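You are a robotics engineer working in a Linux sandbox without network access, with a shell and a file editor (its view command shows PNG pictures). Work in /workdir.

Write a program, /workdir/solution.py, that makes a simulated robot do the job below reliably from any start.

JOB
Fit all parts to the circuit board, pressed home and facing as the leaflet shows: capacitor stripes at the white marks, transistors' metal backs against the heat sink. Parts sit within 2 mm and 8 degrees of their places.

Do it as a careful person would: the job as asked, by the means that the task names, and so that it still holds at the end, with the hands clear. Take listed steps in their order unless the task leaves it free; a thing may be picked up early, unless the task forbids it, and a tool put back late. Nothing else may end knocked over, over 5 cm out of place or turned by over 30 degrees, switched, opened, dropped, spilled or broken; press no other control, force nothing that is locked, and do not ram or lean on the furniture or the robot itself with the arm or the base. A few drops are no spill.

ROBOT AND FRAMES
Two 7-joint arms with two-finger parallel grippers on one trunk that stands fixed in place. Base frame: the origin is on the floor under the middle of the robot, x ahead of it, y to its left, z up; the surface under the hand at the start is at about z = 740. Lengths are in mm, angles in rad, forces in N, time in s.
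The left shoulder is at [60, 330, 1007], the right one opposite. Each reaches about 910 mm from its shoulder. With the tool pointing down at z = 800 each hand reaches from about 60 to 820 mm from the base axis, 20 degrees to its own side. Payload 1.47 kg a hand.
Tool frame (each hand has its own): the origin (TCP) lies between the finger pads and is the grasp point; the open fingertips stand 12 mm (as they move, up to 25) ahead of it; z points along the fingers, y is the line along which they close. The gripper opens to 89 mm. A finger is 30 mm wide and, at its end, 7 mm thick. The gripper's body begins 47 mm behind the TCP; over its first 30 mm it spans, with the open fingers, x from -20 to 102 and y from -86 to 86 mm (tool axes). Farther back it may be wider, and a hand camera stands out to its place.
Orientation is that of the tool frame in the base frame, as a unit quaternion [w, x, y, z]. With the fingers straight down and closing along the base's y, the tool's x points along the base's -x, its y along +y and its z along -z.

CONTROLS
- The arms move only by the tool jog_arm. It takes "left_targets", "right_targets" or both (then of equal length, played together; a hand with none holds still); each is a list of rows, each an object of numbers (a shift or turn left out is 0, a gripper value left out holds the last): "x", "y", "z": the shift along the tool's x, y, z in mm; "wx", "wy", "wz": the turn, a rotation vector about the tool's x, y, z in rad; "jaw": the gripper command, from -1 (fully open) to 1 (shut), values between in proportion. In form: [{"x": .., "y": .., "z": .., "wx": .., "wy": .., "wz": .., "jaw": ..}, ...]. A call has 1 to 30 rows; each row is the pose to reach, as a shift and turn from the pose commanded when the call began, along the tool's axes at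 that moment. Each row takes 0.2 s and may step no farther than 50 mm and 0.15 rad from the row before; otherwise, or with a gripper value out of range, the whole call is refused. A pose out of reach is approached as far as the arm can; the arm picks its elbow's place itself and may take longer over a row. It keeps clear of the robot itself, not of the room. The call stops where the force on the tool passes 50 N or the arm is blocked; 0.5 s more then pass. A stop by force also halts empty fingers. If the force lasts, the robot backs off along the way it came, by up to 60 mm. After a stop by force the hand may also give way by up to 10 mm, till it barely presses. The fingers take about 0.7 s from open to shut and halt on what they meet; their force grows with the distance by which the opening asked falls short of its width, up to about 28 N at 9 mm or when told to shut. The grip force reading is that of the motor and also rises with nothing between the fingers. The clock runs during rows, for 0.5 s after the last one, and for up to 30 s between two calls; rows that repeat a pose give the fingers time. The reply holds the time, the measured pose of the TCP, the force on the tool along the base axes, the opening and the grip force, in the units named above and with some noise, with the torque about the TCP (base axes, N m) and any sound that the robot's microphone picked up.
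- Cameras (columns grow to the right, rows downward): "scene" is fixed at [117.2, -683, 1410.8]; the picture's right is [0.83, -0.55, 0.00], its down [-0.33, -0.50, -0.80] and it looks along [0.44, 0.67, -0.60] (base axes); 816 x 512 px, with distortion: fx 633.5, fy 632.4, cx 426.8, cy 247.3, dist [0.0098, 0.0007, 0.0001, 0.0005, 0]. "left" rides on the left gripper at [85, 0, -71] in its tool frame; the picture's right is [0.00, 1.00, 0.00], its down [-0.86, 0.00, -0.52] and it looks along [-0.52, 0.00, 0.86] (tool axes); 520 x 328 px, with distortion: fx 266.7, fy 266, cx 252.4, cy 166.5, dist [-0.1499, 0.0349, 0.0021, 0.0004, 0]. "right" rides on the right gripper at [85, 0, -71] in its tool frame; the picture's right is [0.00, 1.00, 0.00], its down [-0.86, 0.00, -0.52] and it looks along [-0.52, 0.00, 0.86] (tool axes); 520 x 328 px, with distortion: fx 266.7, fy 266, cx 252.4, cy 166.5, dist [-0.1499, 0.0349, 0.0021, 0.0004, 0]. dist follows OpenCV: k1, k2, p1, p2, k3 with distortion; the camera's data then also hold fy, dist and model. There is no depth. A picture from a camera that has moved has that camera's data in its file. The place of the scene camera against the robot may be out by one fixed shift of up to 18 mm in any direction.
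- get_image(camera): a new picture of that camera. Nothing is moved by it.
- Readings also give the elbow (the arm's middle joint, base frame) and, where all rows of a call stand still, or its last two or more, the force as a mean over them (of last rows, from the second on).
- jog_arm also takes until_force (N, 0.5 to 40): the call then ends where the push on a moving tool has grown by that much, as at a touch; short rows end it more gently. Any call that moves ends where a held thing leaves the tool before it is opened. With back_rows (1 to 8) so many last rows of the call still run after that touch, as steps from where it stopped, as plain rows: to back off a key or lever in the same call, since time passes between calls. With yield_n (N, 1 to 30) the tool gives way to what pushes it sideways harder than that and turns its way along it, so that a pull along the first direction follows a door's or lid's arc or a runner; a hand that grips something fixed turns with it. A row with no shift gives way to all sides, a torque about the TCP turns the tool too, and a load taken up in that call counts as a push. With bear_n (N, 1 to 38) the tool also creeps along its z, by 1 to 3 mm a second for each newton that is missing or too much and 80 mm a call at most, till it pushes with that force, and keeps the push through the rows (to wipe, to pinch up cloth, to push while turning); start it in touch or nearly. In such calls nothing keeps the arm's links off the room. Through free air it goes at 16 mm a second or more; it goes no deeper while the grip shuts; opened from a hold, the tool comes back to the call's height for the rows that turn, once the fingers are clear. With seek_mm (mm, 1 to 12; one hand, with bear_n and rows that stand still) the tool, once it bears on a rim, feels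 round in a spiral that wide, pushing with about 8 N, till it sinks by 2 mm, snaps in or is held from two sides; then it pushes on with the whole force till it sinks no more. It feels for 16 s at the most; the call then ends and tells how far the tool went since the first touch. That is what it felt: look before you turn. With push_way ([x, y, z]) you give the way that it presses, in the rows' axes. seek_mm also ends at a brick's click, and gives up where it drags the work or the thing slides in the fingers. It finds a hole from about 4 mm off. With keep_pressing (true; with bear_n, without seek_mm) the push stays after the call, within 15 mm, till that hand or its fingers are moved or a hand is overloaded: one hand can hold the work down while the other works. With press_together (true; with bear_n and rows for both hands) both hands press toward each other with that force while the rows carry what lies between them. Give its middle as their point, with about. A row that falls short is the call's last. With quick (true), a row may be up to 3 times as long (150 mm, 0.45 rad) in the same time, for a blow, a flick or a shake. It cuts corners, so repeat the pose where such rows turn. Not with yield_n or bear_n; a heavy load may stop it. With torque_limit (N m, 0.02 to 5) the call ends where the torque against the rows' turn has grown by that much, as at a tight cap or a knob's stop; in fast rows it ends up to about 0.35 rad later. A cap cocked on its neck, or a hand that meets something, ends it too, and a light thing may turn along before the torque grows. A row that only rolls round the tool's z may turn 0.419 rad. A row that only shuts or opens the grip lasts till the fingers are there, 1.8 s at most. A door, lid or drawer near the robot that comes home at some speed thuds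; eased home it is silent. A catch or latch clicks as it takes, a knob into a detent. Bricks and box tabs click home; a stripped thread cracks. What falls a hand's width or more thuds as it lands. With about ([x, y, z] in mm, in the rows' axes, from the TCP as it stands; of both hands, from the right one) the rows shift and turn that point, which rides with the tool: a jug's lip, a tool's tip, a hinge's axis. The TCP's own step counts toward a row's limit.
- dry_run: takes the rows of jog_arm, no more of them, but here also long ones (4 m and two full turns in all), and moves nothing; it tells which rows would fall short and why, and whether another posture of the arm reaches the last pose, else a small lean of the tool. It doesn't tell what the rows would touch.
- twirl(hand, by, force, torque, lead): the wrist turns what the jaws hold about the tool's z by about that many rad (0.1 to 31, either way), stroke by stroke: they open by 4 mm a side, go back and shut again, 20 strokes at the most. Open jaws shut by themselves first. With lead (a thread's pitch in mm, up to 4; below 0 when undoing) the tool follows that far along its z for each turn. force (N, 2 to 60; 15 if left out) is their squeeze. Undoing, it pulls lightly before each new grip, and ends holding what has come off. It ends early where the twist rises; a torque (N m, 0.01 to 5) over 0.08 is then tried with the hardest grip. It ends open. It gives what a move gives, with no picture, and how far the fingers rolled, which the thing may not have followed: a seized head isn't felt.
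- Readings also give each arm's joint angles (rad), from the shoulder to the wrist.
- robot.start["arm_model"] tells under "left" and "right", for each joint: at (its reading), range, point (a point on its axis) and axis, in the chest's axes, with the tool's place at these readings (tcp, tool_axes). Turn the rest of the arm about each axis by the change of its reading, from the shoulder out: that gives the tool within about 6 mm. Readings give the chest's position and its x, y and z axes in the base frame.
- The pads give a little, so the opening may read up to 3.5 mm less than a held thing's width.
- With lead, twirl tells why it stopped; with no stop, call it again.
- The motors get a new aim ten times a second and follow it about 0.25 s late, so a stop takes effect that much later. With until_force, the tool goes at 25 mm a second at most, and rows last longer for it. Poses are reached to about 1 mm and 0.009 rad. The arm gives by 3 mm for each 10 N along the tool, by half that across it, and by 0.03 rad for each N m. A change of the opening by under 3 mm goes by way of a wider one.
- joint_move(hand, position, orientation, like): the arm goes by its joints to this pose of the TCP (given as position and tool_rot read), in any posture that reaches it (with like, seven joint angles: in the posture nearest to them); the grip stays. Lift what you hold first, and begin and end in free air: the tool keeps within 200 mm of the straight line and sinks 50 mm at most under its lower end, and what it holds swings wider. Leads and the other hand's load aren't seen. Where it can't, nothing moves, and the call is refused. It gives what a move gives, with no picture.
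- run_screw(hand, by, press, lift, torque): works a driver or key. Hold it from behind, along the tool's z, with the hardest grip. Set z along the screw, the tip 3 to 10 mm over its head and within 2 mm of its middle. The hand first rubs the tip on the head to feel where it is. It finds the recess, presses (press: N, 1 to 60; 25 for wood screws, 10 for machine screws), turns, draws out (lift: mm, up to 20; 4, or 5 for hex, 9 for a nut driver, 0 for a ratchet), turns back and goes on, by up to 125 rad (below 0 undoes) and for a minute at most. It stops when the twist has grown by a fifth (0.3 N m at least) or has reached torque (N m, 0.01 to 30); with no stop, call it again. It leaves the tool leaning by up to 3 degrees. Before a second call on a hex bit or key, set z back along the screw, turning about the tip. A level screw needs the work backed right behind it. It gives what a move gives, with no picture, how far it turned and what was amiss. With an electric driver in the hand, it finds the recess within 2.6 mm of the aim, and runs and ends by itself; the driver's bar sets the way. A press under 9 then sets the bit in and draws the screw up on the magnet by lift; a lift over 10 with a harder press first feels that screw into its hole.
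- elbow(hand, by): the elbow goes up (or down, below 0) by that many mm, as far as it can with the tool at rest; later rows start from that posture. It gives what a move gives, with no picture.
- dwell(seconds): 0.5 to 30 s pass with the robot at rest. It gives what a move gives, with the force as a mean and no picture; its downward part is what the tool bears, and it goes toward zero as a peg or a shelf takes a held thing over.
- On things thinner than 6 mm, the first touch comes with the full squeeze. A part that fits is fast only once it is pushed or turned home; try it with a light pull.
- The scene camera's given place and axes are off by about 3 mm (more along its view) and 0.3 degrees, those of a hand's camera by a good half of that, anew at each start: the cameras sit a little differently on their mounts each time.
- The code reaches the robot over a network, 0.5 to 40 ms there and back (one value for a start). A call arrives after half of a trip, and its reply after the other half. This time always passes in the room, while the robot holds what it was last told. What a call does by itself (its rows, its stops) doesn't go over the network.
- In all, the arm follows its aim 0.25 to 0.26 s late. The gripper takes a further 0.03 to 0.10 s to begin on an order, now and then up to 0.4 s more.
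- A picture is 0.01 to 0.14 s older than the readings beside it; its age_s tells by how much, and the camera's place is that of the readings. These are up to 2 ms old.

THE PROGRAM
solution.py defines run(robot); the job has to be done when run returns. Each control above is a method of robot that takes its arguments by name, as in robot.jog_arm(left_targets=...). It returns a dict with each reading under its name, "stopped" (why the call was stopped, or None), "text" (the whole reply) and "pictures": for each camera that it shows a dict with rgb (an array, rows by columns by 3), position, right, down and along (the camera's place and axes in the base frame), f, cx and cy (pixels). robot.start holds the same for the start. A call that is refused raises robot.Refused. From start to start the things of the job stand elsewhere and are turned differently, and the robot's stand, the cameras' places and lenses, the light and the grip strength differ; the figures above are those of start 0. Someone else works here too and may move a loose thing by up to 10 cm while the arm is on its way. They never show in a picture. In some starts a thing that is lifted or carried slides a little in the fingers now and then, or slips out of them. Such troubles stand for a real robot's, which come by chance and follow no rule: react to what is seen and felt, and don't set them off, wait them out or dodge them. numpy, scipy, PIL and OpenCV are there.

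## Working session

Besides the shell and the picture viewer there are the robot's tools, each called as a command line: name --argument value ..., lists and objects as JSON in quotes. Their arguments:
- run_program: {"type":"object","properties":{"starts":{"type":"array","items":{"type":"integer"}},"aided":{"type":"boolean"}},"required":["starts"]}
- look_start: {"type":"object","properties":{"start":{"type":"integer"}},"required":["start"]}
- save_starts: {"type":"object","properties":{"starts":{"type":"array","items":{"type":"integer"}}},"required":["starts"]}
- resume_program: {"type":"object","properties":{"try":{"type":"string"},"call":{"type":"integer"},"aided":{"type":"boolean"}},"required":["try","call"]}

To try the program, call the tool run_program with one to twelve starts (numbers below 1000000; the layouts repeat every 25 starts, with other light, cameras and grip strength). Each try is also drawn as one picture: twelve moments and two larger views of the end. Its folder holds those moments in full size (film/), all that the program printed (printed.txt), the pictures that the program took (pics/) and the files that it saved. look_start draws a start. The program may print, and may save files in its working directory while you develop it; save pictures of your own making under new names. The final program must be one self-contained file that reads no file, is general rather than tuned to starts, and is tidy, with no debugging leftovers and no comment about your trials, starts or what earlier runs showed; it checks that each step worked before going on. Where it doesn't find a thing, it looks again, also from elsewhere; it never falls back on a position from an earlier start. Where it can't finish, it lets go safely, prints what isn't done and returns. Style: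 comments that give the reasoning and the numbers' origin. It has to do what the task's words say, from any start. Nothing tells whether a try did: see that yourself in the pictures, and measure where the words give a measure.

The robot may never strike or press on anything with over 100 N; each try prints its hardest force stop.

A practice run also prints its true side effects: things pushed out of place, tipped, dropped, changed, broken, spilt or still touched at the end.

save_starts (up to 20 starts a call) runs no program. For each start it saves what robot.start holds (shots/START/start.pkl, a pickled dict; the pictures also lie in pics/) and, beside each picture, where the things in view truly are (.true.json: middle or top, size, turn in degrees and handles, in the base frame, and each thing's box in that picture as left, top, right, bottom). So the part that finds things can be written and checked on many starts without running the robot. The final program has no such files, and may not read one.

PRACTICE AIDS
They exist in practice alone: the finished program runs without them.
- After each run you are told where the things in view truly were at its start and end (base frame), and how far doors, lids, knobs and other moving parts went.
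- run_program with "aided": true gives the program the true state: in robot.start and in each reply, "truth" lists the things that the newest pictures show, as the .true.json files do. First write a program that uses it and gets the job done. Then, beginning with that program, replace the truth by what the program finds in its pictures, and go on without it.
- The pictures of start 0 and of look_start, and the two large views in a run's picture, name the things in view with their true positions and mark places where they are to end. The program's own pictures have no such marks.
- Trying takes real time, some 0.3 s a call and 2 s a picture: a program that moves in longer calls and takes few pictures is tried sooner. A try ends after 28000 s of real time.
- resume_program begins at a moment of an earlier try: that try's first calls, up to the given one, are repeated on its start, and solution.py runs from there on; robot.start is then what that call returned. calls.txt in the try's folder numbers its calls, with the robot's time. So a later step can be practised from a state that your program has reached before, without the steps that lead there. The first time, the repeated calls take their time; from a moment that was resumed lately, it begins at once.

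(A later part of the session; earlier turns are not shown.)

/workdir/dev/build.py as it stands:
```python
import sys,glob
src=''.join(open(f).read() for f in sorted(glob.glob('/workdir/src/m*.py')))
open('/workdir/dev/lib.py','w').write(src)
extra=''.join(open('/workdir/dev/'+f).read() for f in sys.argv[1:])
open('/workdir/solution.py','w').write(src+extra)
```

```bash
cd /workdir; cat src/m3*.py; sed -n 1,153p src/m4*.py; sed -n 330,420p src/m4*.py
```

```text
# ---------------------------------------------------------------- pictures

class Picture:
    """A hand camera's picture, with the hands as they stood when it was taken."""

    def __init__(self, shot, arm):
        self.arm, self.shot, self.rgb = arm, shot, shot["rgb"]
        axes = Rotation.from_matrix(np.c_[shot["right"], shot["down"], shot["along"]])
        self.reported = pose(axes.as_matrix(), shot["position"])
        self.hands = np.concatenate([placed(arm.tool, hand_boxes(arm.width)[:FINGER_BOXES]),
                                     placed(arm.other.tool, hand_boxes(arm.other.width))])

    @property
    def eye(self):
        return inv(self.arm.base) @ self.reported @ self.arm.mount

    def project(self, points, eye=None):
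        """Pixels of points, by OpenCV's lens model; far outside for what is out of view."""
        eye = self.eye if eye is None else eye
        c = (points - eye[:3, 3]) @ eye[:3, :3]
        depth = np.maximum(c[..., 2], 1e-3)
        x, y = c[..., 0] / depth, c[..., 1] / depth
        r = np.minimum(x * x + y * y, 3)
        s = self.shot
        k1, k2, p1, p2, k3 = s["dist"]
        g = 1 + r * (k1 + r * (k2 + r * k3))
        u = s["cx"] + s["f"] * (x * g + 2 * p1 * x * y + p2 * (r + 2 * x * x))
        v = s["cy"] + s["fy"] * (y * g + p1 * (r + 2 * y * y) + 2 * p2 * x * y)
        return np.where(r[..., None] < 3, np.stack([u, v], -1), -1000)

    def sample(self, points, how=cv2.INTER_CUBIC):
        """The colours at a grid of points, and which of the points are in the picture."""
        at = self.project(points).astype(np.float32)
        inside = ((at > 1) & (at < np.array(self.rgb.shape[1::-1]) - 2)).all(-1)
        return cv2.remap(self.rgb, at, None, how, borderMode=cv2.BORDER_REPLICATE), inside

    def in_sight(self, points, boxes=()):
        """Which points are in the picture and hidden neither by a hand nor by these boxes."""
        flat, eye = points.reshape(-1, 3), self.eye[:3, 3]
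        depth, _ = cast(eye, unit(flat - eye), [*self.hands, *boxes])
        at = self.project(flat)
        inside = ((at > 1) & (at < np.array(self.rgb.shape[1::-1]) - 2)).all(-1)
        return (inside & (depth > norm(flat - eye, axis=1))).reshape(points.shape[:-1])


def level_grid(centre, xs, ys):
    """Points of a level plane: rows go along y, columns along x."""
    return np.asarray(centre, float) + xs[None, :, None] * X + ys[:, None, None] * Y


def colour_features(rgb):
    """Log brightness, and the logs of red and blue against green, which shade leaves alone.

    The 10 grey levels added keep the grain of dark pixels from looking like colour.
    """
    log = np.log(np.asarray(rgb, np.float32) + 10)
    return np.stack([log.mean(-1), log[..., 0] - log[..., 1], log[..., 2] - log[..., 1]], -1)


def rough_board_poses(picture):
    """Poses of the green patches that have the bare board's size, 130 x 210, nearest first."""
    xs, ys = np.arange(200, 1000, 2.0), np.arange(-500, 500, 2.0)
    rgb, inside = picture.sample(level_grid((0, 0, 0), xs, ys), cv2.INTER_LINEAR)
    f = colour_features(rgb)
    green = (inside & (f[..., 1] < -0.15) & (f[..., 2] < -0.04)).astype(np.uint8)
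    green = cv2.morphologyEx(green, cv2.MORPH_CLOSE, np.ones((3, 3), np.uint8))
    green = cv2.morphologyEx(green, cv2.MORPH_OPEN, np.ones((3, 3), np.uint8))
    found = []
    for outline in cv2.findContours(green, cv2.RETR_EXTERNAL, cv2.CHAIN_APPROX_SIMPLE)[0]:
        (i, j), sides, degrees = cv2.minAreaRect(outline)
        if abs(2 * np.sort(sides) - [130, 210]).max() < 30:
            yaw = rad((degrees + 45) % 90 - 45)
            found.append(pose(turn(yaw * Z), (xs[0] + 2 * i, ys[0] + 2 * j, 0)))
    return sorted(found, key=lambda T: T[0, 3])


def ring_pattern_shift(picture, reach=16):
    """Where the pattern of all rings lies against its expected place, to half a mm."""
    steps = np.arange(-115, 115, 0.5)
    grey = picture.sample(level_grid((0, 0, 0), steps, steps))[0][..., ::2].mean(2).astype(np.uint8)
    bright = np.clip(grey.astype(np.float32) - cv2.medianBlur(grey, 21), 0, 40)
    pattern = np.zeros_like(bright)
    for x, y, r in RINGS:
        d = np.hypot(steps[None] - x, steps[:, None] - y) / r
        pattern += np.select([d < 0.5, d < 1, d < 1.4], [-1, 1, -0.5]).astype(np.float32)
    m = 2 * reach
    i, j = cv2.minMaxLoc(cv2.matchTemplate(bright, pattern[m:-m, m:-m], cv2.TM_CCORR))[3]
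    return np.array([i - m, j - m, 0]) / 2


def find_rings(picture, offset, reach):
    """Indices and pixels of the rings that are seen within reach of their expected places."""
    step, indices, pixels = 0.125, [], []
    for k in np.flatnonzero(picture.in_sight(RING_POINTS + offset)):
        r, centre = RINGS[k, 2], RING_POINTS[k] + offset
        near, wide = np.arange(-r - 0.5, r + 0.51, step), np.arange(-r - 0.5 - reach, r + 0.51 + reach, step)
        d = np.hypot(*np.meshgrid(near, near))
        ring = cv2.GaussianBlur((0.25 + 0.75 * (d < r) - (d < r / 2)).astype(np.float32), (0, 0), 0.3 / step)
        grey = picture.sample(level_grid(centre, wide, wide))[0][..., ::2].mean(2, dtype=np.float32)
        match = cv2.matchTemplate(grey, ring, cv2.TM_CCOEFF_NORMED)
        _, best, _, (i, j) = cv2.minMaxLoc(match)
        if best > 0.65 and 0 < min(i, j) and max(i, j) < len(match) - 1:
            di, dj = ((a - c) / (2 * (a + c - 2 * best) - 1e-9)
                      for a, _, c in (match[j, i - 1:i + 2], match[j - 1:j + 2, i]))
            indices.append(k)
            pixels.append(picture.project(centre + np.array([i + di, j + dj, 0]) * step - reach * (X + Y)))
    return np.array(indices, int), np.array(pixels).reshape(-1, 2)


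def calibrate(arm, pictures):
    """Fits the camera's place on its mount and the board's pose to the rings in the pictures.

    Returns the number of pictures that agree with the result. Angles are scaled by the
    200 mm viewing distance, so that all ten unknowns are in mm. A roll of the camera looks
    much like a turn of the board; by the task it is under 0.2 degrees, so it is held small.
    """
    base, stiffness = arm.base, np.repeat([0.05, 0.4, 2.0], [4, 3, 3])

    def poses(x):
        return base @ pose(turn(x[3] / 200 * Z), x[:3]), pose(turn(x[7:] / 200), x[4:7])

    def errors(x):
        b, m = poses(x)
        return [p.project(RING_POINTS[k], inv(b) @ p.reported @ m) - at for p, k, at in seen]

    def residuals(x):
        return np.r_[np.concatenate(errors(x)).ravel() * weights, stiffness * x]

    x, seen = np.zeros(10), []
    for reach in (2.0, 1.5):
        seen = [(p, *find_rings(p, ring_pattern_shift(p) if reach == 2 else 0, reach)) for p in pictures]
        seen = [s for s in seen if len(s[1]) >= 6]
        if not seen:
            return 0
        weights = 1.0
        for _ in range(4):
            x = gauss_newton(residuals, x, 2)
            weights = 1 / np.hypot(1, np.concatenate(errors(x)).ravel() / 0.5)
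        arm.set_frames(*poses(x))
    return sum(np.median(norm(e, axis=1)) < 0.8 for e in errors(x))


def board_print(pictures, boxes):
    """The board's print, tracks and rings from straight above, two pixels a mm; 0 where these boxes hide them."""
    grid = level_grid((0, 0, 0), np.arange(-96, 96.1, 0.5), np.arange(-140, 140.1, 0.5))
    total = np.zeros(grid.shape[:2], np.float32)
    for picture in pictures:
        grey = colour_features(picture.sample(grid)[0])[..., 0]
        seen = cv2.erode(np.float32(picture.in_sight(grid[::4, ::4] + 0.5 * Z, boxes)), np.ones((3, 3), np.uint8))
        total += np.clip(grey - cv2.GaussianBlur(grey, (0, 0), 2.5), -0.15, 0.15) * cv2.resize(seen, total.shape[::-1])
    return total


def board_movement(before, now):
    """How the board has moved between two such views (by up to 20 mm and 5 degrees), and their correlation."""
    best, (rows, columns), reach = (np.eye(4), 0.0), before.shape, 40
    for degrees in np.arange(-5, 5.1, 0.25):
        turning = cv2.getRotationMatrix2D((columns // 2, rows // 2), -degrees, 1)
        turned = cv2.warpAffine(before, turning, (columns, rows))
        match = cv2.matchTemplate(now, turned[reach:-reach, reach:-reach], cv2.TM_CCORR_NORMED)
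        _, value, _, (i, j) = cv2.minMaxLoc(match)
        if value > best[1]:
            best = pose(turn(rad(degrees) * Z), np.array([i - reach, j - reach, 0]) / 2), value
    return best


def find_leaflet(pictures):
    """The pose of the leaflet's foot: pale paper just inside its outline, wood just outside."""
    foot, side = np.linspace(-200, 200, 21), np.linspace(15, 120, 8)
    inner = [(0, y, 5) for y in foot] + [(0, s * 205, z) for s in (1, -1) for z in side]
    outer = [(0, y, -6) for y in foot] + [(0, s * 217, z) for s in (1, -1) for z in side]
    points = np.array(inner + outer) @ LEAFLET_LEAN.T
    signs = np.repeat([1.0, -1.0], len(inner))
    maps = []
    for p in pictures:
        f = colour_features(cv2.blur(p.rgb, (3, 3)))
        paper = np.clip((0.3 - abs(f[..., 1]) - abs(f[..., 2])) / 0.1, -1, 1)
        maps.append(paper * (f[..., 0] > np.median(f[..., 0]) - 0.6))  # the dark fingers say nothing

    def poses(x):
        return pose(turn(x[:, 2:] / 200 * Z), np.c_[x[:, :2], np.full(len(x), TABLE)])

    def score(x):
        at = apply(poses(x), points)
        return sum(cv2.remap(m, p.project(at).astype(np.float32), None, cv2.INTER_LINEAR) @ signs
                   for p, m in zip(pictures, maps))

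    x = RANDOM.uniform((140, -300, -70), (400, 300, 70), (4000, 3))
    for spread in (25, 12, 6, 3, 1.5):
        best = x[np.argsort(-score(x))[:30]]
        x = np.r_[best, np.repeat(best, 15, 0) + RANDOM.normal(0, spread, (450, 3)) * (0.5, 2, 0.7)]
    scores = score(x)
    return poses(x)[scores.argmax()], scores.max() / len(points)


def colour_balance(pictures):
    """How a camera's colours are off, from the pink foam pads, which are large and plain."""
    steps = np.arange(-80, 81, 10.0)
    points = np.concatenate([level_grid(pad, steps, steps) for pad in FOAM_PADS])
    pink = np.concatenate([p.sample(points)[0][p.in_sight(points)] for p in pictures])
    return np.median(colour_features(pink), 0) - (5.05, 0.34, 0.05)


# ---------------------------------------------------------------- fitting models to pictures

# How each material looks, fitted to pictures of parts in known poses; all in hundredths.
# First how often it shows fine bright detail. Then its colours in light, in shade and where
# it mirrors the bench, each as: share, the three colour features, the spread in brightness
# and the spread in the other two.
COLOURS = {
    UNKNOWN: (30, "60 480 3 -3 50 10, 40 440 0 -10 80 70"),
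    FINGER: (10, "100 370 2 0 35 8"),
    WOOD: (4, "86 465 19 -30 25 5, 12 404 20 -29 41 6, 2 375 29 -43 32 7"),
    MAT: (4, "95 462 -20 13 24 4, 4 384 -19 13 27 6, 1 421 9 6 55 12"),
    FOAM: (4, "93 493 35 5 23 4, 6 410 35 5 27 6, 1 406 5 10 38 9"),
    PCB: (16, "47 425 -76 -47 20 8, 31 438 -52 -38 24 8, 22 482 -22 -21 33 10"),
    STEEL: (4, "88 499 0 -2 34 5, 7 456 -12 8 27 6, 5 425 -31 -21 44 16"),
    BLACK: (19, "61 386 3 -3 46 8, 16 402 30 3 56 6, 10 362 21 -17 48 21, 8 376 -38 -33 48 15, 5 390 -17 12 46 5"),
    METAL: (40, "42 458 36 2 24 4, 28 471 -3 -9 42 9, 15 429 -31 -29 40 9, 10 406 -59 -43 29 10, 5 478 20 0 24 6"),
    WHITE: (29, "76 503 1 1 29 6, 17 439 4 -7 32 19, 7 452 -6 21 31 9"),
    BLUE: (17, "35 417 -23 54 22 9, 30 408 -1 37 38 13, 23 444 6 12 43 16, 12 359 -65 36 37 28"),
    GREEN: (21, "46 441 -69 -50 29 8, 33 435 -46 -36 47 10, 11 436 -23 -21 47 14, 10 368 -73 -50 27 14"),
    RED: (11, "37 409 94 11 36 6, 27 410 77 7 35 7, 20 420 55 1 51 9, 16 459 31 -3 47 11"),
    YELLOW: (21, "40 472 15 -113 26 9, 25 463 15 -77 39 10, 22 472 9 -30 54 14, 13 423 17 -150 42 13"),
    ORANGE: (16, "44 454 57 -63 21 8, 24 445 46 -38 39 9, 21 423 61 -91 35 11, 11 467 23 -11 50 12"),
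    COPPER: (61, "56 435 31 -67 31 15, 35 375 48 -67 37 21, 9 413 18 -17 43 17"),
    GOLD: (9, "58 461 25 -84 23 5, 15 457 21 -67 34 7, 14 441 34 -48 28 19, 9 393 19 -98 26 24, 4 527 7 -46 19 11"),
    FINS: (76, "37 444 23 -63 33 8, 24 392 33 -90 32 12, 22 350 42 -127 26 16, 17 441 24 -39 49 17"),
    PRINT: (89, "94 452 1 -3 44 4, 6 403 4 -6 45 14"),
    PIN: (51, "53 470 2 -4 49 7, 28 467 12 -12 28 11, 13 435 -1 -17 33 24, 6 397 -12 -8 41 32"),
    GILT: (77, "55 448 28 -21 27 7, 26 408 59 -11 28 13, 18 394 21 -10 35 11"),
}
DETAIL = np.float32([COLOURS[stuff][0] / 100 for stuff in sorted(COLOURS)])
COLOUR_LOW, COLOUR_STEP, COLOUR_BINS = np.array([2.3, -1.6, -2.4]), np.array([0.15, 0.05, 0.05]), (23, 68, 76)


def colour_tables():
    """For each material, how likely each bin of colour features is."""
    f = COLOUR_LOW + COLOUR_STEP * (np.indices(COLOUR_BINS).reshape(3, -1).T + 0.5)
    tables = np.zeros((len(COLOURS), len(f)), np.float32)
    for stuff, (_, rows) in COLOURS.items():
        for share, *mean, shade, hue in np.array([row.split() for row in rows.split(",")], float) / 100:
            tables[stuff] += share / (shade * hue ** 2) * np.exp(-(((f - mean) / (shade, hue, hue)) ** 2).sum(1) / 2)
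    return tables


LIKELIHOOD = colour_tables()


class View:
    """A picture round one place, as an ideal camera aimed at it would see it.

    boxes are the known things, which hide a part or are its background. Poses are reckoned
    in frame; for a part in the fingers that is the holder's tool frame.
    """

    def __init__(self, picture, centre, radius, boxes, frame=np.eye(4), zoom=1.25, other_arm=False):
        eye = picture.eye
        place, distance = eye[:3, 3], norm(centre - eye[:3, 3])
        camera = pose(facing(centre - place, eye[:3, 0]), place)
        self.camera = inv(frame) @ camera
        self.drift = frame[:3, :3].T * other_arm  # how an error between the arms' frames would move it
        self.focal = zoom * picture.shot["f"]
        self.half = int(self.focal * min(1.0, radius / distance))
        rays = self.rays()
        slant, rays = np.float32(rays[..., 2]), np.float32(rays @ camera[:3, :3].T)
        rgb, inside = picture.sample(place + rays)
        self.rgb = cv2.GaussianBlur(np.float32(rgb), (0, 0), 0.6)
        self.features = colour_features(rgb) - picture.arm.balance
        bins = ((self.features - COLOUR_LOW) / COLOUR_STEP).astype(int)
        self.bins = np.ravel_multi_index(bins.reshape(-1, 3).T, COLOUR_BINS, mode="clip")
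        # Bright detail under 4.5 mm wide: print, fins and pins. Steps between plain areas don't count.
        size = 2 * int(2.25 * self.focal / distance + 0.5) + 1
        fine = cv2.morphologyEx(cv2.GaussianBlur(np.float32(self.features[..., 0]), (0, 0), 0.6),
                                cv2.MORPH_TOPHAT, np.ones((size, size), np.uint8))
        self.detail = np.clip(cv2.dilate(fine, np.ones((3, 3), np.uint8)).ravel() / 0.2 - 0.5, 0, 1)
        # One ray serves four pixels, to save time.
        reach, stuff = (a.reshape(self.half + 1, -1).repeat(2, 0).repeat(2, 1)[1:, 1:]
                        for a in cast(place, rays[::2, ::2].reshape(-1, 3), [*picture.hands, *boxes]))
        self.depth, self.stuff = reach * slant * inside, stuff.ravel()
        self.nearest = cv2.erode(self.depth, np.ones((5, 5), np.uint8))
        # The sides and feet of the bench's steps lie in deep shade, so black means nothing there.
        points = (place + rays * reach[..., None]).reshape(-1, 3)
        crevice = support(points, RIMS) > points[:, 2] + 1
        self.background = (0.75 * self.likelihood(self.stuff) + crevice * self.likelihood(BLACK) + 0.002
                           + 0.25 * self.likelihood(np.c_[[UNKNOWN, WOOD, MAT, FOAM]]).mean(0))
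        self.cache = {}

    def rays(self):
        """Each pixel's line of sight, in the camera's axes."""
        steps = np.arange(-self.half, self.half + 1) / self.focal
        return unit(level_grid(Z, steps, steps))

    def likelihood(self, stuff):
        return LIKELIHOOD[stuff, self.bins] * (1 - DETAIL[stuff] + (2 * DETAIL[stuff] - 1) * self.detail)

    def evidence(self, kind):
        """Per material and pixel, the log odds of the part against the background (about -3 to 3)."""
        if kind not in self.cache:
            own = self.likelihood(np.c_[kind.materials])
            self.cache = {kind: np.float32(np.log(own / (self.background + 0.05 * own.sum(0)) + 0.04))}
        return self.cache[kind]

    def project(self, points, T):
        """Columns, rows and depths of a part's points, for a pose or a stack of poses."""
        M = np.float32(inv(self.camera) @ T)
        c = M[..., :3, :3] @ np.float32(points.T) + M[..., :3, 3:]
        scale = self.focal / np.maximum(c[..., 2, :], 1)
        return c[..., 0, :] * scale + self.half, c[..., 1, :] * scale + self.half, c[..., 2, :]

    def pixel(self, u, v):
        size = 2 * self.half + 1
        return np.clip(v + 0.5, 0, size - 1).astype(np.int32) * size + np.clip(u + 0.5, 0, size - 1).astype(np.int32)

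    def eye_from(self, T):
        """The camera's place in the part's frame."""
        return ((self.camera[:3, 3] - T[..., :3, 3])[..., None, :] @ T[..., :3, :3])[..., 0, :]


def quick_scores(kind, T, views):
    """For a stack of poses, the colour evidence summed over the area that the part would cover."""
    total = np.zeros(len(T))
    for view, k in itertools.product(views, range(0, len(T), 400)):
        some = T[k:k + 400]
        u, v, depth = view.project(kind.points[kind.few], some)
        at = view.pixel(u, v)
        odds = view.evidence(kind).ravel()[at + kind.layers[kind.few] * view.depth.size]
        areas = kind.few_areas[((view.eye_from(some) - kind.middle) @ AROUND.T).argmax(1)]
        total[k:k + 400] += (odds * areas * (depth < view.depth.ravel()[at] + 3)).sum(1)
    return total / len(views)


def jiggle(kind, T, by_mm, by_rad):
    """The poses, each shifted and turned about the part's middle at random."""
    middle = apply(T, kind.middle)
    spin = RANDOM.normal(0, by_rad, middle.shape)
    spin[:, [0, 2]] *= min(1, 25 / kind.radius)  # a long part's ends would swing far
    R = T[:, :3, :3] @ turn(spin)
    return pose(R, middle + RANDOM.normal(0, by_mm, middle.shape) - R @ kind.middle)


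def climb(kind, T, score, schedule):
    """Improves each pose by random steps; schedule rows are (poses kept, step in mm, step in rad)."""
    value = score(T)
    for keep, by_mm, by_rad in schedule:
        order = np.argsort(-value)[:keep]
        T, value = T[order], value[order]
        trial = jiggle(kind, np.repeat(T, 16, 0), by_mm, by_rad).reshape(len(T), 16, 4, 4)
        values = score(trial.reshape(-1, 4, 4)).reshape(len(T), 16)
        better = np.flatnonzero(values.max(1) > value)
        T[better], value[better] = trial[better, values[better].argmax(1)], values[better].max(1)
    return T[np.argsort(-value)]


        weight = (1 < depth) * (depth < view.nearest.ravel()[at] + 3) * (330 / np.maximum(depth, 330)) ** 3
        count = count + weight
        # The fingers, the leaflet's drawings and the room have all sorts of colours.
        gaudy = np.isin(view.stuff, (UNKNOWN, FINGER, WHITE))
        for total, kind in zip(totals, kinds):
            size = int(view.focal / 300 * kind.boxes[0, 3, :3].prod() ** (1 / 3))  # the part's core, from 300 mm
            for row, odds in zip(total, np.where(gaudy, -1.5, view.evidence(kind)[kind.looks])):
                # No picture votes against a place: it may show the part edge on, or from its other side.
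                row += weight * np.maximum(0.5 + cv2.blur(odds.reshape(view.depth.shape), (size, size)).ravel()[at], 0)
    return grid, [total / count for total in totals]


def best_views(pictures, place, radius, boxes, count=4):
    """Views of a place from those pictures that show it largest and from the most different sides."""
    pictures = [p for p in pictures if p.in_sight(place + 12 * AROUND[100::10], boxes).mean() > 0.6]
    rays = np.array([place - p.eye[:3, 3] for p in pictures]).reshape(-1, 3)
    chosen = spread_out(unit(rays), norm(rays, axis=1) / 80, count, enough=0.6)
    return [View(pictures[k], place, radius, boxes) for k in sorted(set(chosen))]


def locate(kind, place, pictures, boxes, spread=3.0, seeds=()):
    """The best fit of a part that rests near a place, or None where no picture shows the place."""
    fit = None
    for _ in range(3):
        views = best_views(pictures, place, kind.radius + 14 + 2 * spread, boxes)
        if not views:
            break
        fit = fit_on_bench(kind, place, views, spread, seeds)
        moved, place, seeds = norm(apply(fit.pose, kind.middle) - place), apply(fit.pose, kind.middle), [fit.pose]
        # The views may have cut the part off; and the right colour with a poor outline asks for a wider search.
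        if fit.colour < -0.5 or moved < 12 and (fit.outline > 0.4 or fit.colour < 0):
            break
        spread = max(spread, 6)
    return fit


def find_parts(wanted, pictures, boxes, least=0.8, blanks=()):
    """Yields parts in pictures of the bench, up to as many as wanted gives for each kind.

    boxes are the known things, blanks places that needn't be tried, least the quality asked for.
    The kinds that are hardest to mistake go first; what they cover is then accounted for.
    """
    found = []

    def known():
        return np.concatenate([boxes] + [part.boxes() for part in found])

    def is_free(kind, T):
        """Whether a part could be there, beside the known things, whose boxes are on the large side."""
        cores = np.array([kind.boxes[:1], kind.boxes[:1]])
        cores[1, 0, 3, :3] = 0
        return (gaps(placed(T, cores), known()) > (-10, 0.5)).all()

    def poses(kind, grid, looks):
        """Poses that fit at the places with the most votes; those that leave some doubt come last."""
        doubtful, tried = [], list(blanks)
        for votes in looks:
            # Shadows and gaps draw votes for black, and now and then pass for a small black part.
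            rank, (tries, sure) = votes.copy(), (22, 1.45) if kind.stuff == BLACK else (9, 1.2)
            while tries > 0:
                near = np.flatnonzero(votes > 0.1)
                for place in tried:
                    near = near[norm(grid[near] - place, axis=1) > 16]
                for part in found:
                    off = abs(apply(inv(part.pose), grid[near]) - part.kind.middle) - part.kind.boxes[0, 3, :3]
                    near = near[off.max(1) > 4]
                if not len(near):
                    break
                tried.append(grid[near[rank[near].argmax()]])
                fit = locate(kind, tried[-1], pictures, known(), kind.radius / 5)
                tries -= 1 if fit else 0.25
                if fit and fit.quality > sure and len(fit.views) > 1:
                    yield fit.pose
                elif fit and fit.quality > least:
                    doubtful.append((fit.quality * len(fit.views) ** 0.3, fit.pose))
                else:  # false votes come in crowds, as from the shadows between fitted parts
                    rank[norm(grid - tried[-1], axis=1) < 90] *= 0.85
        yield from (T for _, T in sorted(doubtful, key=lambda entry: -entry[0]))

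    for colours in ((FINS, BLUE, GREEN), (YELLOW, ORANGE, RED, COPPER), (BLACK,)):
        kinds = sorted((k for k in wanted if wanted[k] and k.stuff in colours),
                       key=lambda k: (colours.index(k.stuff), -k.radius))
        grid, votes = colour_votes(kinds, pictures if kinds else [], known())
        for kind, own in zip(kinds, votes):
            for T in itertools.islice((T for T in poses(kind, grid, own) if is_free(kind, T)), wanted[kind]):
                found.append(Part(kind, T))
                yield found[-1]
```

```bash
cd /workdir; export OMP_NUM_THREADS=1 OPENBLAS_NUM_THREADS=1; awk 'length>120' src/*.py; python3 dev/build.py; cp -r src /tmp/src_033; wc solution.py; python3 -m pyflakes solution.py 2>&1 | head; grep -n "open(\|truth\|imwrite" solution.py | head
```

```text
  2478  17275 125904 solution.py
python3.13: No module named pyflakes
```

run_program --starts '[200,201,202,203,204,205,206,207,208,209]'

```text
start 200: the program ran to its end; ended at 1644 s after 992 calls; force stops 0; side effects: none; picture: runs/033_start200/film.png
truly, at the start (base frame, mm): power transistor middle [540.0, 286.0, 771.0], turned -90.0 degrees; power transistor middle [540.0, 238.0, 771.0], turned -90.0 degrees; power transistor middle [540.0, 190.0, 771.0], turned 90.0 degrees; power transistor middle [540.0, 142.0, 771.0], turned -90.0 degrees; heat sink middle [682.0, 232.0, 761.0], turned 74.0 degrees; capacitor middle [701.0, -229.0, 753.0], turned 135.0 degrees; capacitor middle [605.0, -289.0, 776.0], turned 0.0 degrees; capacitor middle [715.0, -327.0, 759.0], turned 110.0 degrees; choke coil middle [402.0, -311.0, 759.0], turned 99.0 degrees; relay middle [429.0, -176.0, 768.0], turned -145.0 degrees; screw terminal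 middle [441.0, 12.0, 758.0], turned -134.0 degrees; screw terminal middle [363.0, 113.0, 758.0], turned 5.0 degrees; logic card middle [474.0, 146.0, 772.0], turned -90.0 degrees; orange blade fuse middle [409.0, -41.0, 755.0], turned -73.0 degrees; yellow blade fuse middle [663.0, -302.0, 755.0], turned 125.0 degrees; circuit board fixture middle [545.0, -39.0, 766.0], turned -90.0 degrees
truly, at the end (base frame, mm): power transistor middle [584.0, -21.0, 778.0], turned -90.0 degrees; power transistor middle [584.0, -57.0, 778.0], turned -90.0 degrees; power transistor middle [584.0, 15.0, 778.0], turned -90.0 degrees; power transistor middle [584.0, -93.0, 778.0], turned -90.0 degrees; heat sink middle [597.0, -39.0, 785.0], turned -90.0 degrees; capacitor middle [543.0, -39.0, 783.0], turned -90.0 degrees; capacitor middle [543.0, 1.0, 783.0], turned -90.0 degrees; capacitor middle [543.0, 41.0, 783.0], turned -90.0 degrees; choke coil middle [543.0, -79.0, 781.0], turned -90.0 degrees; relay middle [543.0, -121.0, 788.0], turned -90.0 degrees; screw terminal middle [493.0, 45.0, 776.0], turned -90.0 degrees; screw terminal middle [493.0, 9.0, 776.0], turned -90.0 degrees; logic card middle [495.0, -37.0, 788.0], turned -90.0 degrees; orange blade fuse middle [495.0, -83.0, 786.0], turned -90.0 degrees; yellow blade fuse middle [495.0, -122.0, 786.0], turned -90.0 degrees

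start 201: the program ran to its end; ended at 1732 s after 981 calls; force stops 0; side effects: none; picture: runs/033_start201/film.png
truly, at the start (base frame, mm): power transistor middle [640.0, 236.0, 771.0], turned -90.0 degrees; power transistor middle [640.0, 188.0, 771.0], turned -90.0 degrees; power transistor middle [640.0, 140.0, 771.0], turned 90.0 degrees; power transistor middle [640.0, 92.0, 771.0], turned -90.0 degrees; heat sink middle [813.0, 139.0, 750.0], turned -90.0 degrees; capacitor middle [705.0, -279.0, 776.0], turned -90.0 degrees; capacitor middle [705.0, -339.0, 776.0], turned 0.0 degrees; capacitor middle [748.0, -496.0, 752.0], turned 179.0 degrees; choke coil middle [522.0, -338.0, 766.0], turned 108.0 degrees; relay middle [765.0, -348.0, 768.0], turned -18.0 degrees; screw terminal middle [546.0, 32.0, 758.0], turned -111.0 degrees; screw terminal middle [471.0, 202.0, 758.0], turned -17.0 degrees; logic card middle [574.0, 96.0, 772.0], turned -90.0 degrees; orange blade fuse middle [756.0, -238.0, 755.0], turned 87.0 degrees; yellow blade fuse middle [501.0, -31.0, 755.0], turned -47.0 degrees; controller job board middle [610.0, -89.0, 751.0], turned -90.0 degrees
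truly, at the end (base frame, mm): power transistor middle [684.0, -35.0, 778.0], turned -90.0 degrees; power transistor middle [684.0, -71.0, 778.0], turned -90.0 degrees; power transistor middle [684.0, -143.0, 778.0], turned -90.0 degrees; power transistor middle [684.0, -107.0, 778.0], turned -90.0 degrees; heat sink middle [697.0, -89.0, 785.0], turned -90.0 degrees; capacitor middle [643.0, -9.0, 783.0], turned -90.0 degrees; capacitor middle [643.0, -89.0, 783.0], turned -90.0 degrees; capacitor middle [643.0, -49.0, 783.0], turned -90.0 degrees; choke coil middle [643.0, -129.0, 781.0], turned -90.0 degrees; relay middle [643.0, -171.0, 788.0], turned -91.0 degrees; screw terminal middle [593.0, -5.0, 776.0], turned -90.0 degrees; screw terminal middle [593.0, -41.0, 776.0], turned -90.0 degrees; logic card middle [595.0, -87.0, 788.0], turned -90.0 degrees; orange blade fuse middle [595.0, -133.0, 786.0], turned -90.0 degrees; yellow blade fuse middle [595.0, -172.0, 786.0], turned 90.0 degrees

start 202: the program ran to its end; ended at 1934 s after 1153 calls; force stops 0; side effects: none; picture: runs/033_start202/film.png
truly, at the start (base frame, mm): power transistor middle [590.0, 386.0, 771.0], turned -90.0 degrees; power transistor middle [590.0, 338.0, 771.0], turned -90.0 degrees; power transistor middle [590.0, 290.0, 771.0], turned 90.0 degrees; power transistor middle [590.0, 242.0, 771.0], turned -90.0 degrees; heat sink middle [749.0, 348.0, 751.0], turned 92.0 degrees; capacitor middle [775.0, -46.0, 752.0], turned -88.0 degrees; capacitor middle [743.0, -209.0, 757.0], turned -35.0 degrees; capacitor middle [745.0, -239.0, 759.0], turned -6.0 degrees; choke coil middle [467.0, -111.0, 764.0], turned -98.0 degrees; relay middle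 [452.0, 1.0, 768.0], turned 81.0 degrees; screw terminal middle [705.0, 452.0, 747.0], turned -132.0 degrees; screw terminal middle [463.0, 146.0, 758.0], turned 31.0 degrees; logic card middle [524.0, 246.0, 772.0], turned -90.0 degrees; orange blade fuse middle [707.0, -138.0, 755.0], turned 101.0 degrees; yellow blade fuse middle [618.0, -322.0, 744.0], turned -31.0 degrees; circuit board fixture middle [595.0, 61.0, 766.0], turned -90.0 degrees
truly, at the end (base frame, mm): power transistor middle [634.0, 79.0, 778.0], turned -90.0 degrees; power transistor middle [634.0, 43.0, 778.0], turned -90.0 degrees; power transistor middle [634.0, 7.0, 778.0], turned -90.0 degrees; power transistor middle [634.0, 115.0, 778.0], turned -90.0 degrees; heat sink middle [647.0, 61.0, 785.0], turned -90.0 degrees; capacitor middle [593.0, 141.0, 783.0], turned -90.0 degrees; capacitor middle [593.0, 101.0, 783.0], turned -90.0 degrees; capacitor middle [593.0, 61.0, 783.0], turned -90.0 degrees; choke coil middle [593.0, 21.0, 781.0], turned -90.0 degrees; relay middle [593.0, -21.0, 788.0], turned -90.0 degrees; screw terminal middle [543.0, 145.0, 776.0], turned -90.0 degrees; screw terminal middle [543.0, 109.0, 776.0], turned -90.0 degrees; logic card middle [545.0, 63.0, 788.0], turned -90.0 degrees; orange blade fuse middle [545.0, 17.0, 786.0], turned -90.0 degrees; yellow blade fuse middle [545.0, -22.0, 786.0], turned -90.0 degrees

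start 203: the program ran to its end; ended at 1666 s after 963 calls; force stops 0; side effects: none; picture: runs/033_start203/film.png
truly, at the start (base frame, mm): power transistor middle [590.0, 286.0, 771.0], turned -90.0 degrees; power transistor middle [590.0, 238.0, 771.0], turned -90.0 degrees; power transistor middle [590.0, 190.0, 771.0], turned 90.0 degrees; power transistor middle [590.0, 142.0, 771.0], turned -90.0 degrees; heat sink middle [729.0, 232.0, 761.0], turned -99.0 degrees; capacitor middle [776.0, -221.0, 753.0], turned 79.0 degrees; capacitor middle [742.0, -322.0, 757.0], turned 109.0 degrees; capacitor middle [673.0, -435.0, 753.0], turned -65.0 degrees; choke coil middle [430.0, -68.0, 759.0], turned 135.0 degrees; relay middle [453.0, -339.0, 768.0], turned 48.0 degrees; screw terminal middle [547.0, 335.0, 747.0], turned -169.0 degrees; screw terminal middle [655.0, 101.0, 758.0], turned -7.0 degrees; logic card middle [524.0, 146.0, 772.0], turned -90.0 degrees; orange blade fuse middle [530.0, -424.0, 744.0], turned 57.0 degrees; yellow blade fuse middle [745.0, -415.0, 744.0], turned 36.0 degrees; controller job board middle [560.0, -39.0, 751.0], turned -90.0 degrees
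truly, at the end (base frame, mm): power transistor middle [634.0, -21.0, 778.0], turned -90.0 degrees; power transistor middle [634.0, -93.0, 778.0], turned -90.0 degrees; power transistor middle [634.0, 15.0, 778.0], turned -90.0 degrees; power transistor middle [634.0, -57.0, 778.0], turned -90.0 degrees; heat sink middle [647.0, -39.0, 785.0], turned -90.0 degrees; capacitor middle [593.0, 41.0, 783.0], turned -90.0 degrees; capacitor middle [593.0, 1.0, 783.0], turned -90.0 degrees; capacitor middle [593.0, -39.0, 783.0], turned -90.0 degrees; choke coil middle [593.0, -79.0, 781.0], turned 90.0 degrees; relay middle [593.0, -121.0, 788.0], turned -90.0 degrees; screw terminal middle [543.0, 9.0, 776.0], turned -90.0 degrees; screw terminal middle [543.0, 45.0, 776.0], turned -90.0 degrees; logic card middle [545.0, -37.0, 788.0], turned -90.0 degrees; orange blade fuse middle [545.0, -83.0, 786.0], turned 90.0 degrees; yellow blade fuse middle [545.0, -122.0, 786.0], turned -90.0 degrees

start 204: the program ran to its end; ended at 1812 s after 1034 calls; force stops 0; side effects: none; picture: runs/033_start204/film.png
truly, at the start (base frame, mm): power transistor middle [540.0, 336.0, 771.0], turned -90.0 degrees; power transistor middle [540.0, 288.0, 771.0], turned -90.0 degrees; power transistor middle [540.0, 240.0, 771.0], turned 90.0 degrees; power transistor middle [540.0, 192.0, 771.0], turned -90.0 degrees; heat sink middle [681.0, 312.0, 761.0], turned 108.0 degrees; capacitor middle [724.0, -177.0, 752.0], turned 69.0 degrees; capacitor middle [755.0, -232.0, 753.0], turned 6.0 degrees; capacitor middle [614.0, -382.0, 758.0], turned 126.0 degrees; choke coil middle [492.0, -390.0, 748.0], turned -53.0 degrees; relay middle [362.0,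 -113.0, 768.0], turned -95.0 degrees; screw terminal middle [664.0, 177.0, 758.0], turned 176.0 degrees; screw terminal middle [405.0, -18.0, 758.0], turned 97.0 degrees; logic card middle [474.0, 196.0, 772.0], turned -90.0 degrees; orange blade fuse middle [690.0, -51.0, 749.0], turned -89.0 degrees; yellow blade fuse middle [403.0, -199.0, 755.0], turned -18.0 degrees; circuit board fixture middle [545.0, 11.0, 766.0], turned -90.0 degrees
truly, at the end (base frame, mm): power transistor middle [584.0, 29.0, 778.0], turned -90.0 degrees; power transistor middle [584.0, -7.0, 778.0], turned -90.0 degrees; power transistor middle [584.0, -43.0, 778.0], turned -90.0 degrees; power transistor middle [584.0, 65.0, 778.0], turned -90.0 degrees; heat sink middle [597.0, 11.0, 785.0], turned -90.0 degrees; capacitor middle [543.0, 51.0, 783.0], turned -90.0 degrees; capacitor middle [543.0, 91.0, 783.0], turned -90.0 degrees; capacitor middle [543.0, 11.0, 783.0], turned -90.0 degrees; choke coil middle [543.0, -29.0, 781.0], turned 90.0 degrees; relay middle [543.0, -71.0, 788.0], turned -90.0 degrees; screw terminal middle [493.0, 95.0, 776.0], turned -90.0 degrees; screw terminal middle [493.0, 59.0, 776.0], turned -90.0 degrees; logic card middle [495.0, 13.0, 788.0], turned -90.0 degrees; orange blade fuse middle [495.0, -33.0, 786.0], turned 90.0 degrees; yellow blade fuse middle [495.0, -72.0, 786.0], turned 90.0 degrees

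start 205: the program ran to its end; ended at 1965 s after 1157 calls; force stops 0; side effects: none; picture: runs/033_start205/film.png
truly, at the start (base frame, mm): power transistor middle [540.0, 286.0, 771.0], turned -90.0 degrees; power transistor middle [540.0, 238.0, 771.0], turned -90.0 degrees; power transistor middle [540.0, 190.0, 771.0], turned 90.0 degrees; power transistor middle [540.0, 142.0, 771.0], turned -90.0 degrees; heat sink middle [610.0, 211.0, 778.0], turned -90.0 degrees; capacitor middle [605.0, -229.0, 776.0], turned -90.0 degrees; capacitor middle [708.0, -284.0, 759.0], turned 95.0 degrees; capacitor middle [583.0, -423.0, 752.0], turned -174.0 degrees; choke coil middle [389.0, -61.0, 759.0], turned -145.0 degrees; relay middle [413.0, -186.0, 768.0], turned 170.0 degrees; screw terminal middle [352.0, 44.0, 758.0], turned 90.0 degrees; screw terminal middle [508.0, 342.0, 747.0], turned -98.0 degrees; logic card middle [474.0, 146.0, 772.0], turned -90.0 degrees; orange blade fuse middle [401.0, -386.0, 755.0], turned 30.0 degrees; yellow blade fuse middle [542.0, -437.0, 744.0], turned -94.0 degrees; circuit board fixture middle [545.0, -39.0, 766.0], turned -90.0 degrees
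truly, at the end (base frame, mm): power transistor middle [584.0, -21.0, 778.0], turned -90.0 degrees; power transistor middle [584.0, -93.0, 778.0], turned -90.0 degrees; power transistor middle [584.0, -57.0, 778.0], turned -90.0 degrees; power transistor middle [584.0, 15.0, 778.0], turned -90.0 degrees; heat sink middle [597.0, -39.0, 785.0], turned -90.0 degrees; capacitor middle [543.0, 1.0, 783.0], turned -90.0 degrees; capacitor middle [543.0, 41.0, 783.0], turned -90.0 degrees; capacitor middle [543.0, -39.0, 783.0], turned -90.0 degrees; choke coil middle [543.0, -79.0, 781.0], turned -90.0 degrees; relay middle [543.0, -121.0, 788.0], turned -90.0 degrees; screw terminal middle [493.0, 45.0, 776.0], turned -90.0 degrees; screw terminal middle [493.0, 9.0, 776.0], turned -90.0 degrees; logic card middle [495.0, -37.0, 788.0], turned -90.0 degrees; orange blade fuse middle [495.0, -83.0, 786.0], turned -90.0 degrees; yellow blade fuse middle [495.0, -122.0, 786.0], turned 90.0 degrees

start 206: the program ran to its end; ended at 1868 s after 1126 calls; force stops 0; side effects: none; picture: runs/033_start206/film.png
truly, at the start (base frame, mm): power transistor middle [440.0, 286.0, 771.0], turned -90.0 degrees; power transistor middle [440.0, 238.0, 771.0], turned -90.0 degrees; power transistor middle [440.0, 190.0, 771.0], turned 90.0 degrees; power transistor middle [440.0, 142.0, 771.0], turned -90.0 degrees; heat sink middle [510.0, 211.0, 778.0], turned -90.0 degrees; capacitor middle [597.0, -211.0, 759.0], turned -122.0 degrees; capacitor middle [625.0, -323.0, 753.0], turned 135.0 degrees; capacitor middle [574.0, -462.0, 753.0], turned 100.0 degrees; choke coil middle [665.0, -179.0, 753.0], turned -36.0 degrees; relay middle [282.0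, -148.0, 768.0], turned -88.0 degrees; screw terminal middle [287.0, 351.0, 747.0], turned 160.0 degrees; screw terminal middle [597.0, 231.0, 750.0], turned 69.0 degrees; logic card middle [374.0, 146.0, 772.0], turned -90.0 degrees; orange blade fuse middle [485.0, -437.0, 744.0], turned 92.0 degrees; yellow blade fuse middle [572.0, -273.0, 755.0], turned 19.0 degrees; circuit board fixture middle [445.0, -39.0, 766.0], turned -90.0 degrees
truly, at the end (base frame, mm): power transistor middle [484.0, -21.0, 778.0], turned -90.0 degrees; power transistor middle [484.0, -57.0, 778.0], turned -90.0 degrees; power transistor middle [484.0, 15.0, 778.0], turned -90.0 degrees; heat sink middle [497.0, -39.0, 785.0], turned -90.0 degrees; capacitor middle [443.0, 1.0, 783.0], turned -90.0 degrees; capacitor middle [443.0, -39.0, 783.0], turned -90.0 degrees; capacitor middle [443.0, 41.0, 783.0], turned -90.0 degrees; choke coil middle [443.0, -79.0, 781.0], turned 90.0 degrees; screw terminal middle [393.0, 9.0, 776.0], turned -90.0 degrees; screw terminal middle [393.0, 45.0, 776.0], turned -90.0 degrees; logic card middle [395.0, -37.0, 788.0], turned -90.0 degrees; orange blade fuse middle [395.0, -83.0, 786.0], turned 90.0 degrees; yellow blade fuse middle [395.0, -122.0, 786.0], turned 90.0 degrees; circuit board fixture middle [445.0, -39.0, 766.0], turned -90.0 degrees

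start 207: the program ran to its end; ended at 1731 s after 1008 calls; force stops 0; side effects: none; picture: runs/033_start207/film.png
truly, at the start (base frame, mm): power transistor middle [540.0, 386.0, 771.0], turned -90.0 degrees; power transistor middle [540.0, 338.0, 771.0], turned -90.0 degrees; power transistor middle [540.0, 290.0, 771.0], turned 90.0 degrees; power transistor middle [540.0, 242.0, 771.0], turned -90.0 degrees; heat sink middle [694.0, 314.0, 758.0], turned -101.0 degrees; capacitor middle [629.0, -78.0, 763.0], turned -97.0 degrees; capacitor middle [735.0, -99.0, 753.0], turned -174.0 degrees; capacitor middle [692.0, -213.0, 758.0], turned -103.0 degrees; choke coil middle [399.0, -179.0, 759.0], turned 36.0 degrees; relay middle [568.0, -337.0, 754.0], turned -15.0 degrees; screw terminal middle [387.0, 300.0, 758.0], turned -17.0 degrees; screw terminal middle [397.0, 114.0, 758.0], turned 103.0 degrees; logic card middle [474.0, 246.0, 772.0], turned -90.0 degrees; orange blade fuse middle [418.0, 60.0, 755.0], turned -80.0 degrees; yellow blade fuse middle [675.0, 133.0, 755.0], turned -98.0 degrees; circuit board fixture middle [545.0, 61.0, 766.0], turned -90.0 degrees
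truly, at the end (base frame, mm): power transistor middle [584.0, 79.0, 778.0], turned -90.0 degrees; power transistor middle [584.0, 43.0, 778.0], turned -90.0 degrees; power transistor middle [584.0, 7.0, 778.0], turned -90.0 degrees; power transistor middle [584.0, 115.0, 778.0], turned -90.0 degrees; heat sink middle [597.0, 61.0, 785.0], turned -90.0 degrees; capacitor middle [543.0, 141.0, 783.0], turned -90.0 degrees; capacitor middle [543.0, 101.0, 783.0], turned -90.0 degrees; capacitor middle [543.0, 61.0, 783.0], turned -90.0 degrees; choke coil middle [543.0, 22.0, 781.0], turned -90.0 degrees; relay middle [544.0, -21.0, 788.0], turned -90.0 degrees; screw terminal middle [493.0, 109.0, 776.0], turned -90.0 degrees; screw terminal middle [493.0, 145.0, 776.0], turned -90.0 degrees; logic card middle [495.0, 63.0, 788.0], turned -90.0 degrees; orange blade fuse middle [495.0, 17.0, 786.0], turned -90.0 degrees; yellow blade fuse middle [496.0, -22.0, 786.0], turned -90.0 degrees

start 208: the program ran to its end; ended at 1606 s after 927 calls; force stops 0; side effects: none; picture: runs/033_start208/film.png
truly, at the start (base frame, mm): power transistor middle [440.0, 286.0, 771.0], turned -90.0 degrees; power transistor middle [440.0, 238.0, 771.0], turned -90.0 degrees; power transistor middle [440.0, 190.0, 771.0], turned 90.0 degrees; power transistor middle [440.0, 142.0, 771.0], turned -90.0 degrees; heat sink middle [528.0, 270.0, 778.0], turned 138.0 degrees; capacitor middle [621.0, -193.0, 753.0], turned 86.0 degrees; capacitor middle [597.0, -322.0, 753.0], turned -174.0 degrees; capacitor middle [629.0, -365.0, 753.0], turned -145.0 degrees; choke coil middle [300.0, -100.0, 759.0], turned 45.0 degrees; relay middle [260.0,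 -192.0, 768.0], turned 22.0 degrees; screw terminal middle [297.0, 143.0, 758.0], turned 136.0 degrees; screw terminal middle [557.0, 142.0, 758.0], turned 71.0 degrees; logic card middle [374.0, 146.0, 772.0], turned -90.0 degrees; orange blade fuse middle [552.0, -202.0, 760.0], turned 103.0 degrees; yellow blade fuse middle [337.0, 10.0, 755.0], turned -123.0 degrees; circuit board fixture middle [445.0, -39.0, 766.0], turned -90.0 degrees
truly, at the end (base frame, mm): power transistor middle [484.0, -57.0, 778.0], turned -90.0 degrees; power transistor middle [484.0, -21.0, 778.0], turned -90.0 degrees; power transistor middle [484.0, -93.0, 778.0], turned -90.0 degrees; power transistor middle [484.0, 15.0, 778.0], turned -90.0 degrees; heat sink middle [497.0, -39.0, 785.0], turned -90.0 degrees; capacitor middle [443.0, 41.0, 783.0], turned -90.0 degrees; capacitor middle [443.0, 1.0, 783.0], turned -90.0 degrees; capacitor middle [443.0, -39.0, 783.0], turned -90.0 degrees; choke coil middle [443.0, -79.0, 781.0], turned 90.0 degrees; relay middle [443.0, -121.0, 788.0], turned -90.0 degrees; screw terminal middle [393.0, 9.0, 776.0], turned -90.0 degrees; screw terminal middle [393.0, 45.0, 776.0], turned -90.0 degrees; logic card middle [395.0, -37.0, 788.0], turned -90.0 degrees; orange blade fuse middle [395.0, -83.0, 786.0], turned -90.0 degrees; yellow blade fuse middle [395.0, -122.0, 786.0], turned 90.0 degrees; circuit board fixture middle [445.0, -39.0, 766.0], turned -90.0 degrees

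start 209: the program ran to its end; ended at 1633 s after 968 calls; force stops 0; side effects: none; picture: runs/033_start209/film.png
truly, at the start (base frame, mm): power transistor middle [490.0, 336.0, 771.0], turned -90.0 degrees; power transistor middle [490.0, 288.0, 771.0], turned -90.0 degrees; power transistor middle [490.0, 240.0, 771.0], turned 90.0 degrees; power transistor middle [490.0, 192.0, 771.0], turned -90.0 degrees; heat sink middle [560.0, 261.0, 778.0], turned -90.0 degrees; capacitor middle [655.0, -196.0, 753.0], turned -166.0 degrees; capacitor middle [618.0, -267.0, 764.0], turned -175.0 degrees; capacitor middle [516.0, -374.0, 753.0], turned -130.0 degrees; choke coil middle [396.0, -58.0, 759.0], turned -150.0 degrees; relay middle [348.0, -274.0, 768.0], turned -79.0 degrees; screw terminal middle [346.0, 347.0, 763.0], turned -90.0 degrees; screw terminal middle [393.0, 70.0, 758.0], turned -161.0 degrees; logic card middle [424.0, 196.0, 772.0], turned -90.0 degrees; orange blade fuse middle [471.0, -374.0, 744.0], turned 137.0 degrees; yellow blade fuse middle [325.0, 21.0, 755.0], turned -139.0 degrees; circuit board fixture middle [495.0, 11.0, 766.0], turned -90.0 degrees
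truly, at the end (base frame, mm): power transistor middle [534.0, -43.0, 778.0], turned -90.0 degrees; power transistor middle [534.0, -7.0, 778.0], turned -90.0 degrees; power transistor middle [534.0, 65.0, 778.0], turned -90.0 degrees; power transistor middle [534.0, 29.0, 778.0], turned -90.0 degrees; heat sink middle [547.0, 11.0, 785.0], turned -90.0 degrees; capacitor middle [493.0, 51.0, 783.0], turned -90.0 degrees; capacitor middle [493.0, 91.0, 783.0], turned -90.0 degrees; capacitor middle [493.0, 11.0, 783.0], turned -90.0 degrees; choke coil middle [493.0, -29.0, 781.0], turned -90.0 degrees; relay middle [493.0, -71.0, 788.0], turned -90.0 degrees; screw terminal middle [443.0, 59.0, 776.0], turned -90.0 degrees; screw terminal middle [443.0, 95.0, 776.0], turned -90.0 degrees; logic card middle [445.0, 13.0, 788.0], turned -90.0 degrees; orange blade fuse middle [445.0, -33.0, 786.0], turned 90.0 degrees; yellow blade fuse middle [445.0, -72.0, 786.0], turned -90.0 degrees
```

```bash
cd /workdir; for s in 200 201 202 203 204 205 206 207 208 209; do echo "== $s"; cat runs/033_start$s/printed.txt | head -40; done; ls runs/033_start206 runs/033_start206/film
```

```text
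== 200
== 201
== 202
== 203
== 204
== 205
== 206
== 207
== 208
== 209
runs/033_start206:
calls.txt
film
film.png
pics
printed.txt
solution.py

runs/033_start206/film:
00_0s.png
01_50s.png
02_117s.png
03_192s.png
04_301s.png
05_467s.png
06_647s.png
07_842s.png
08_1038s.png
09_1280s.png
10_1577s.png
11_1868s.png
```

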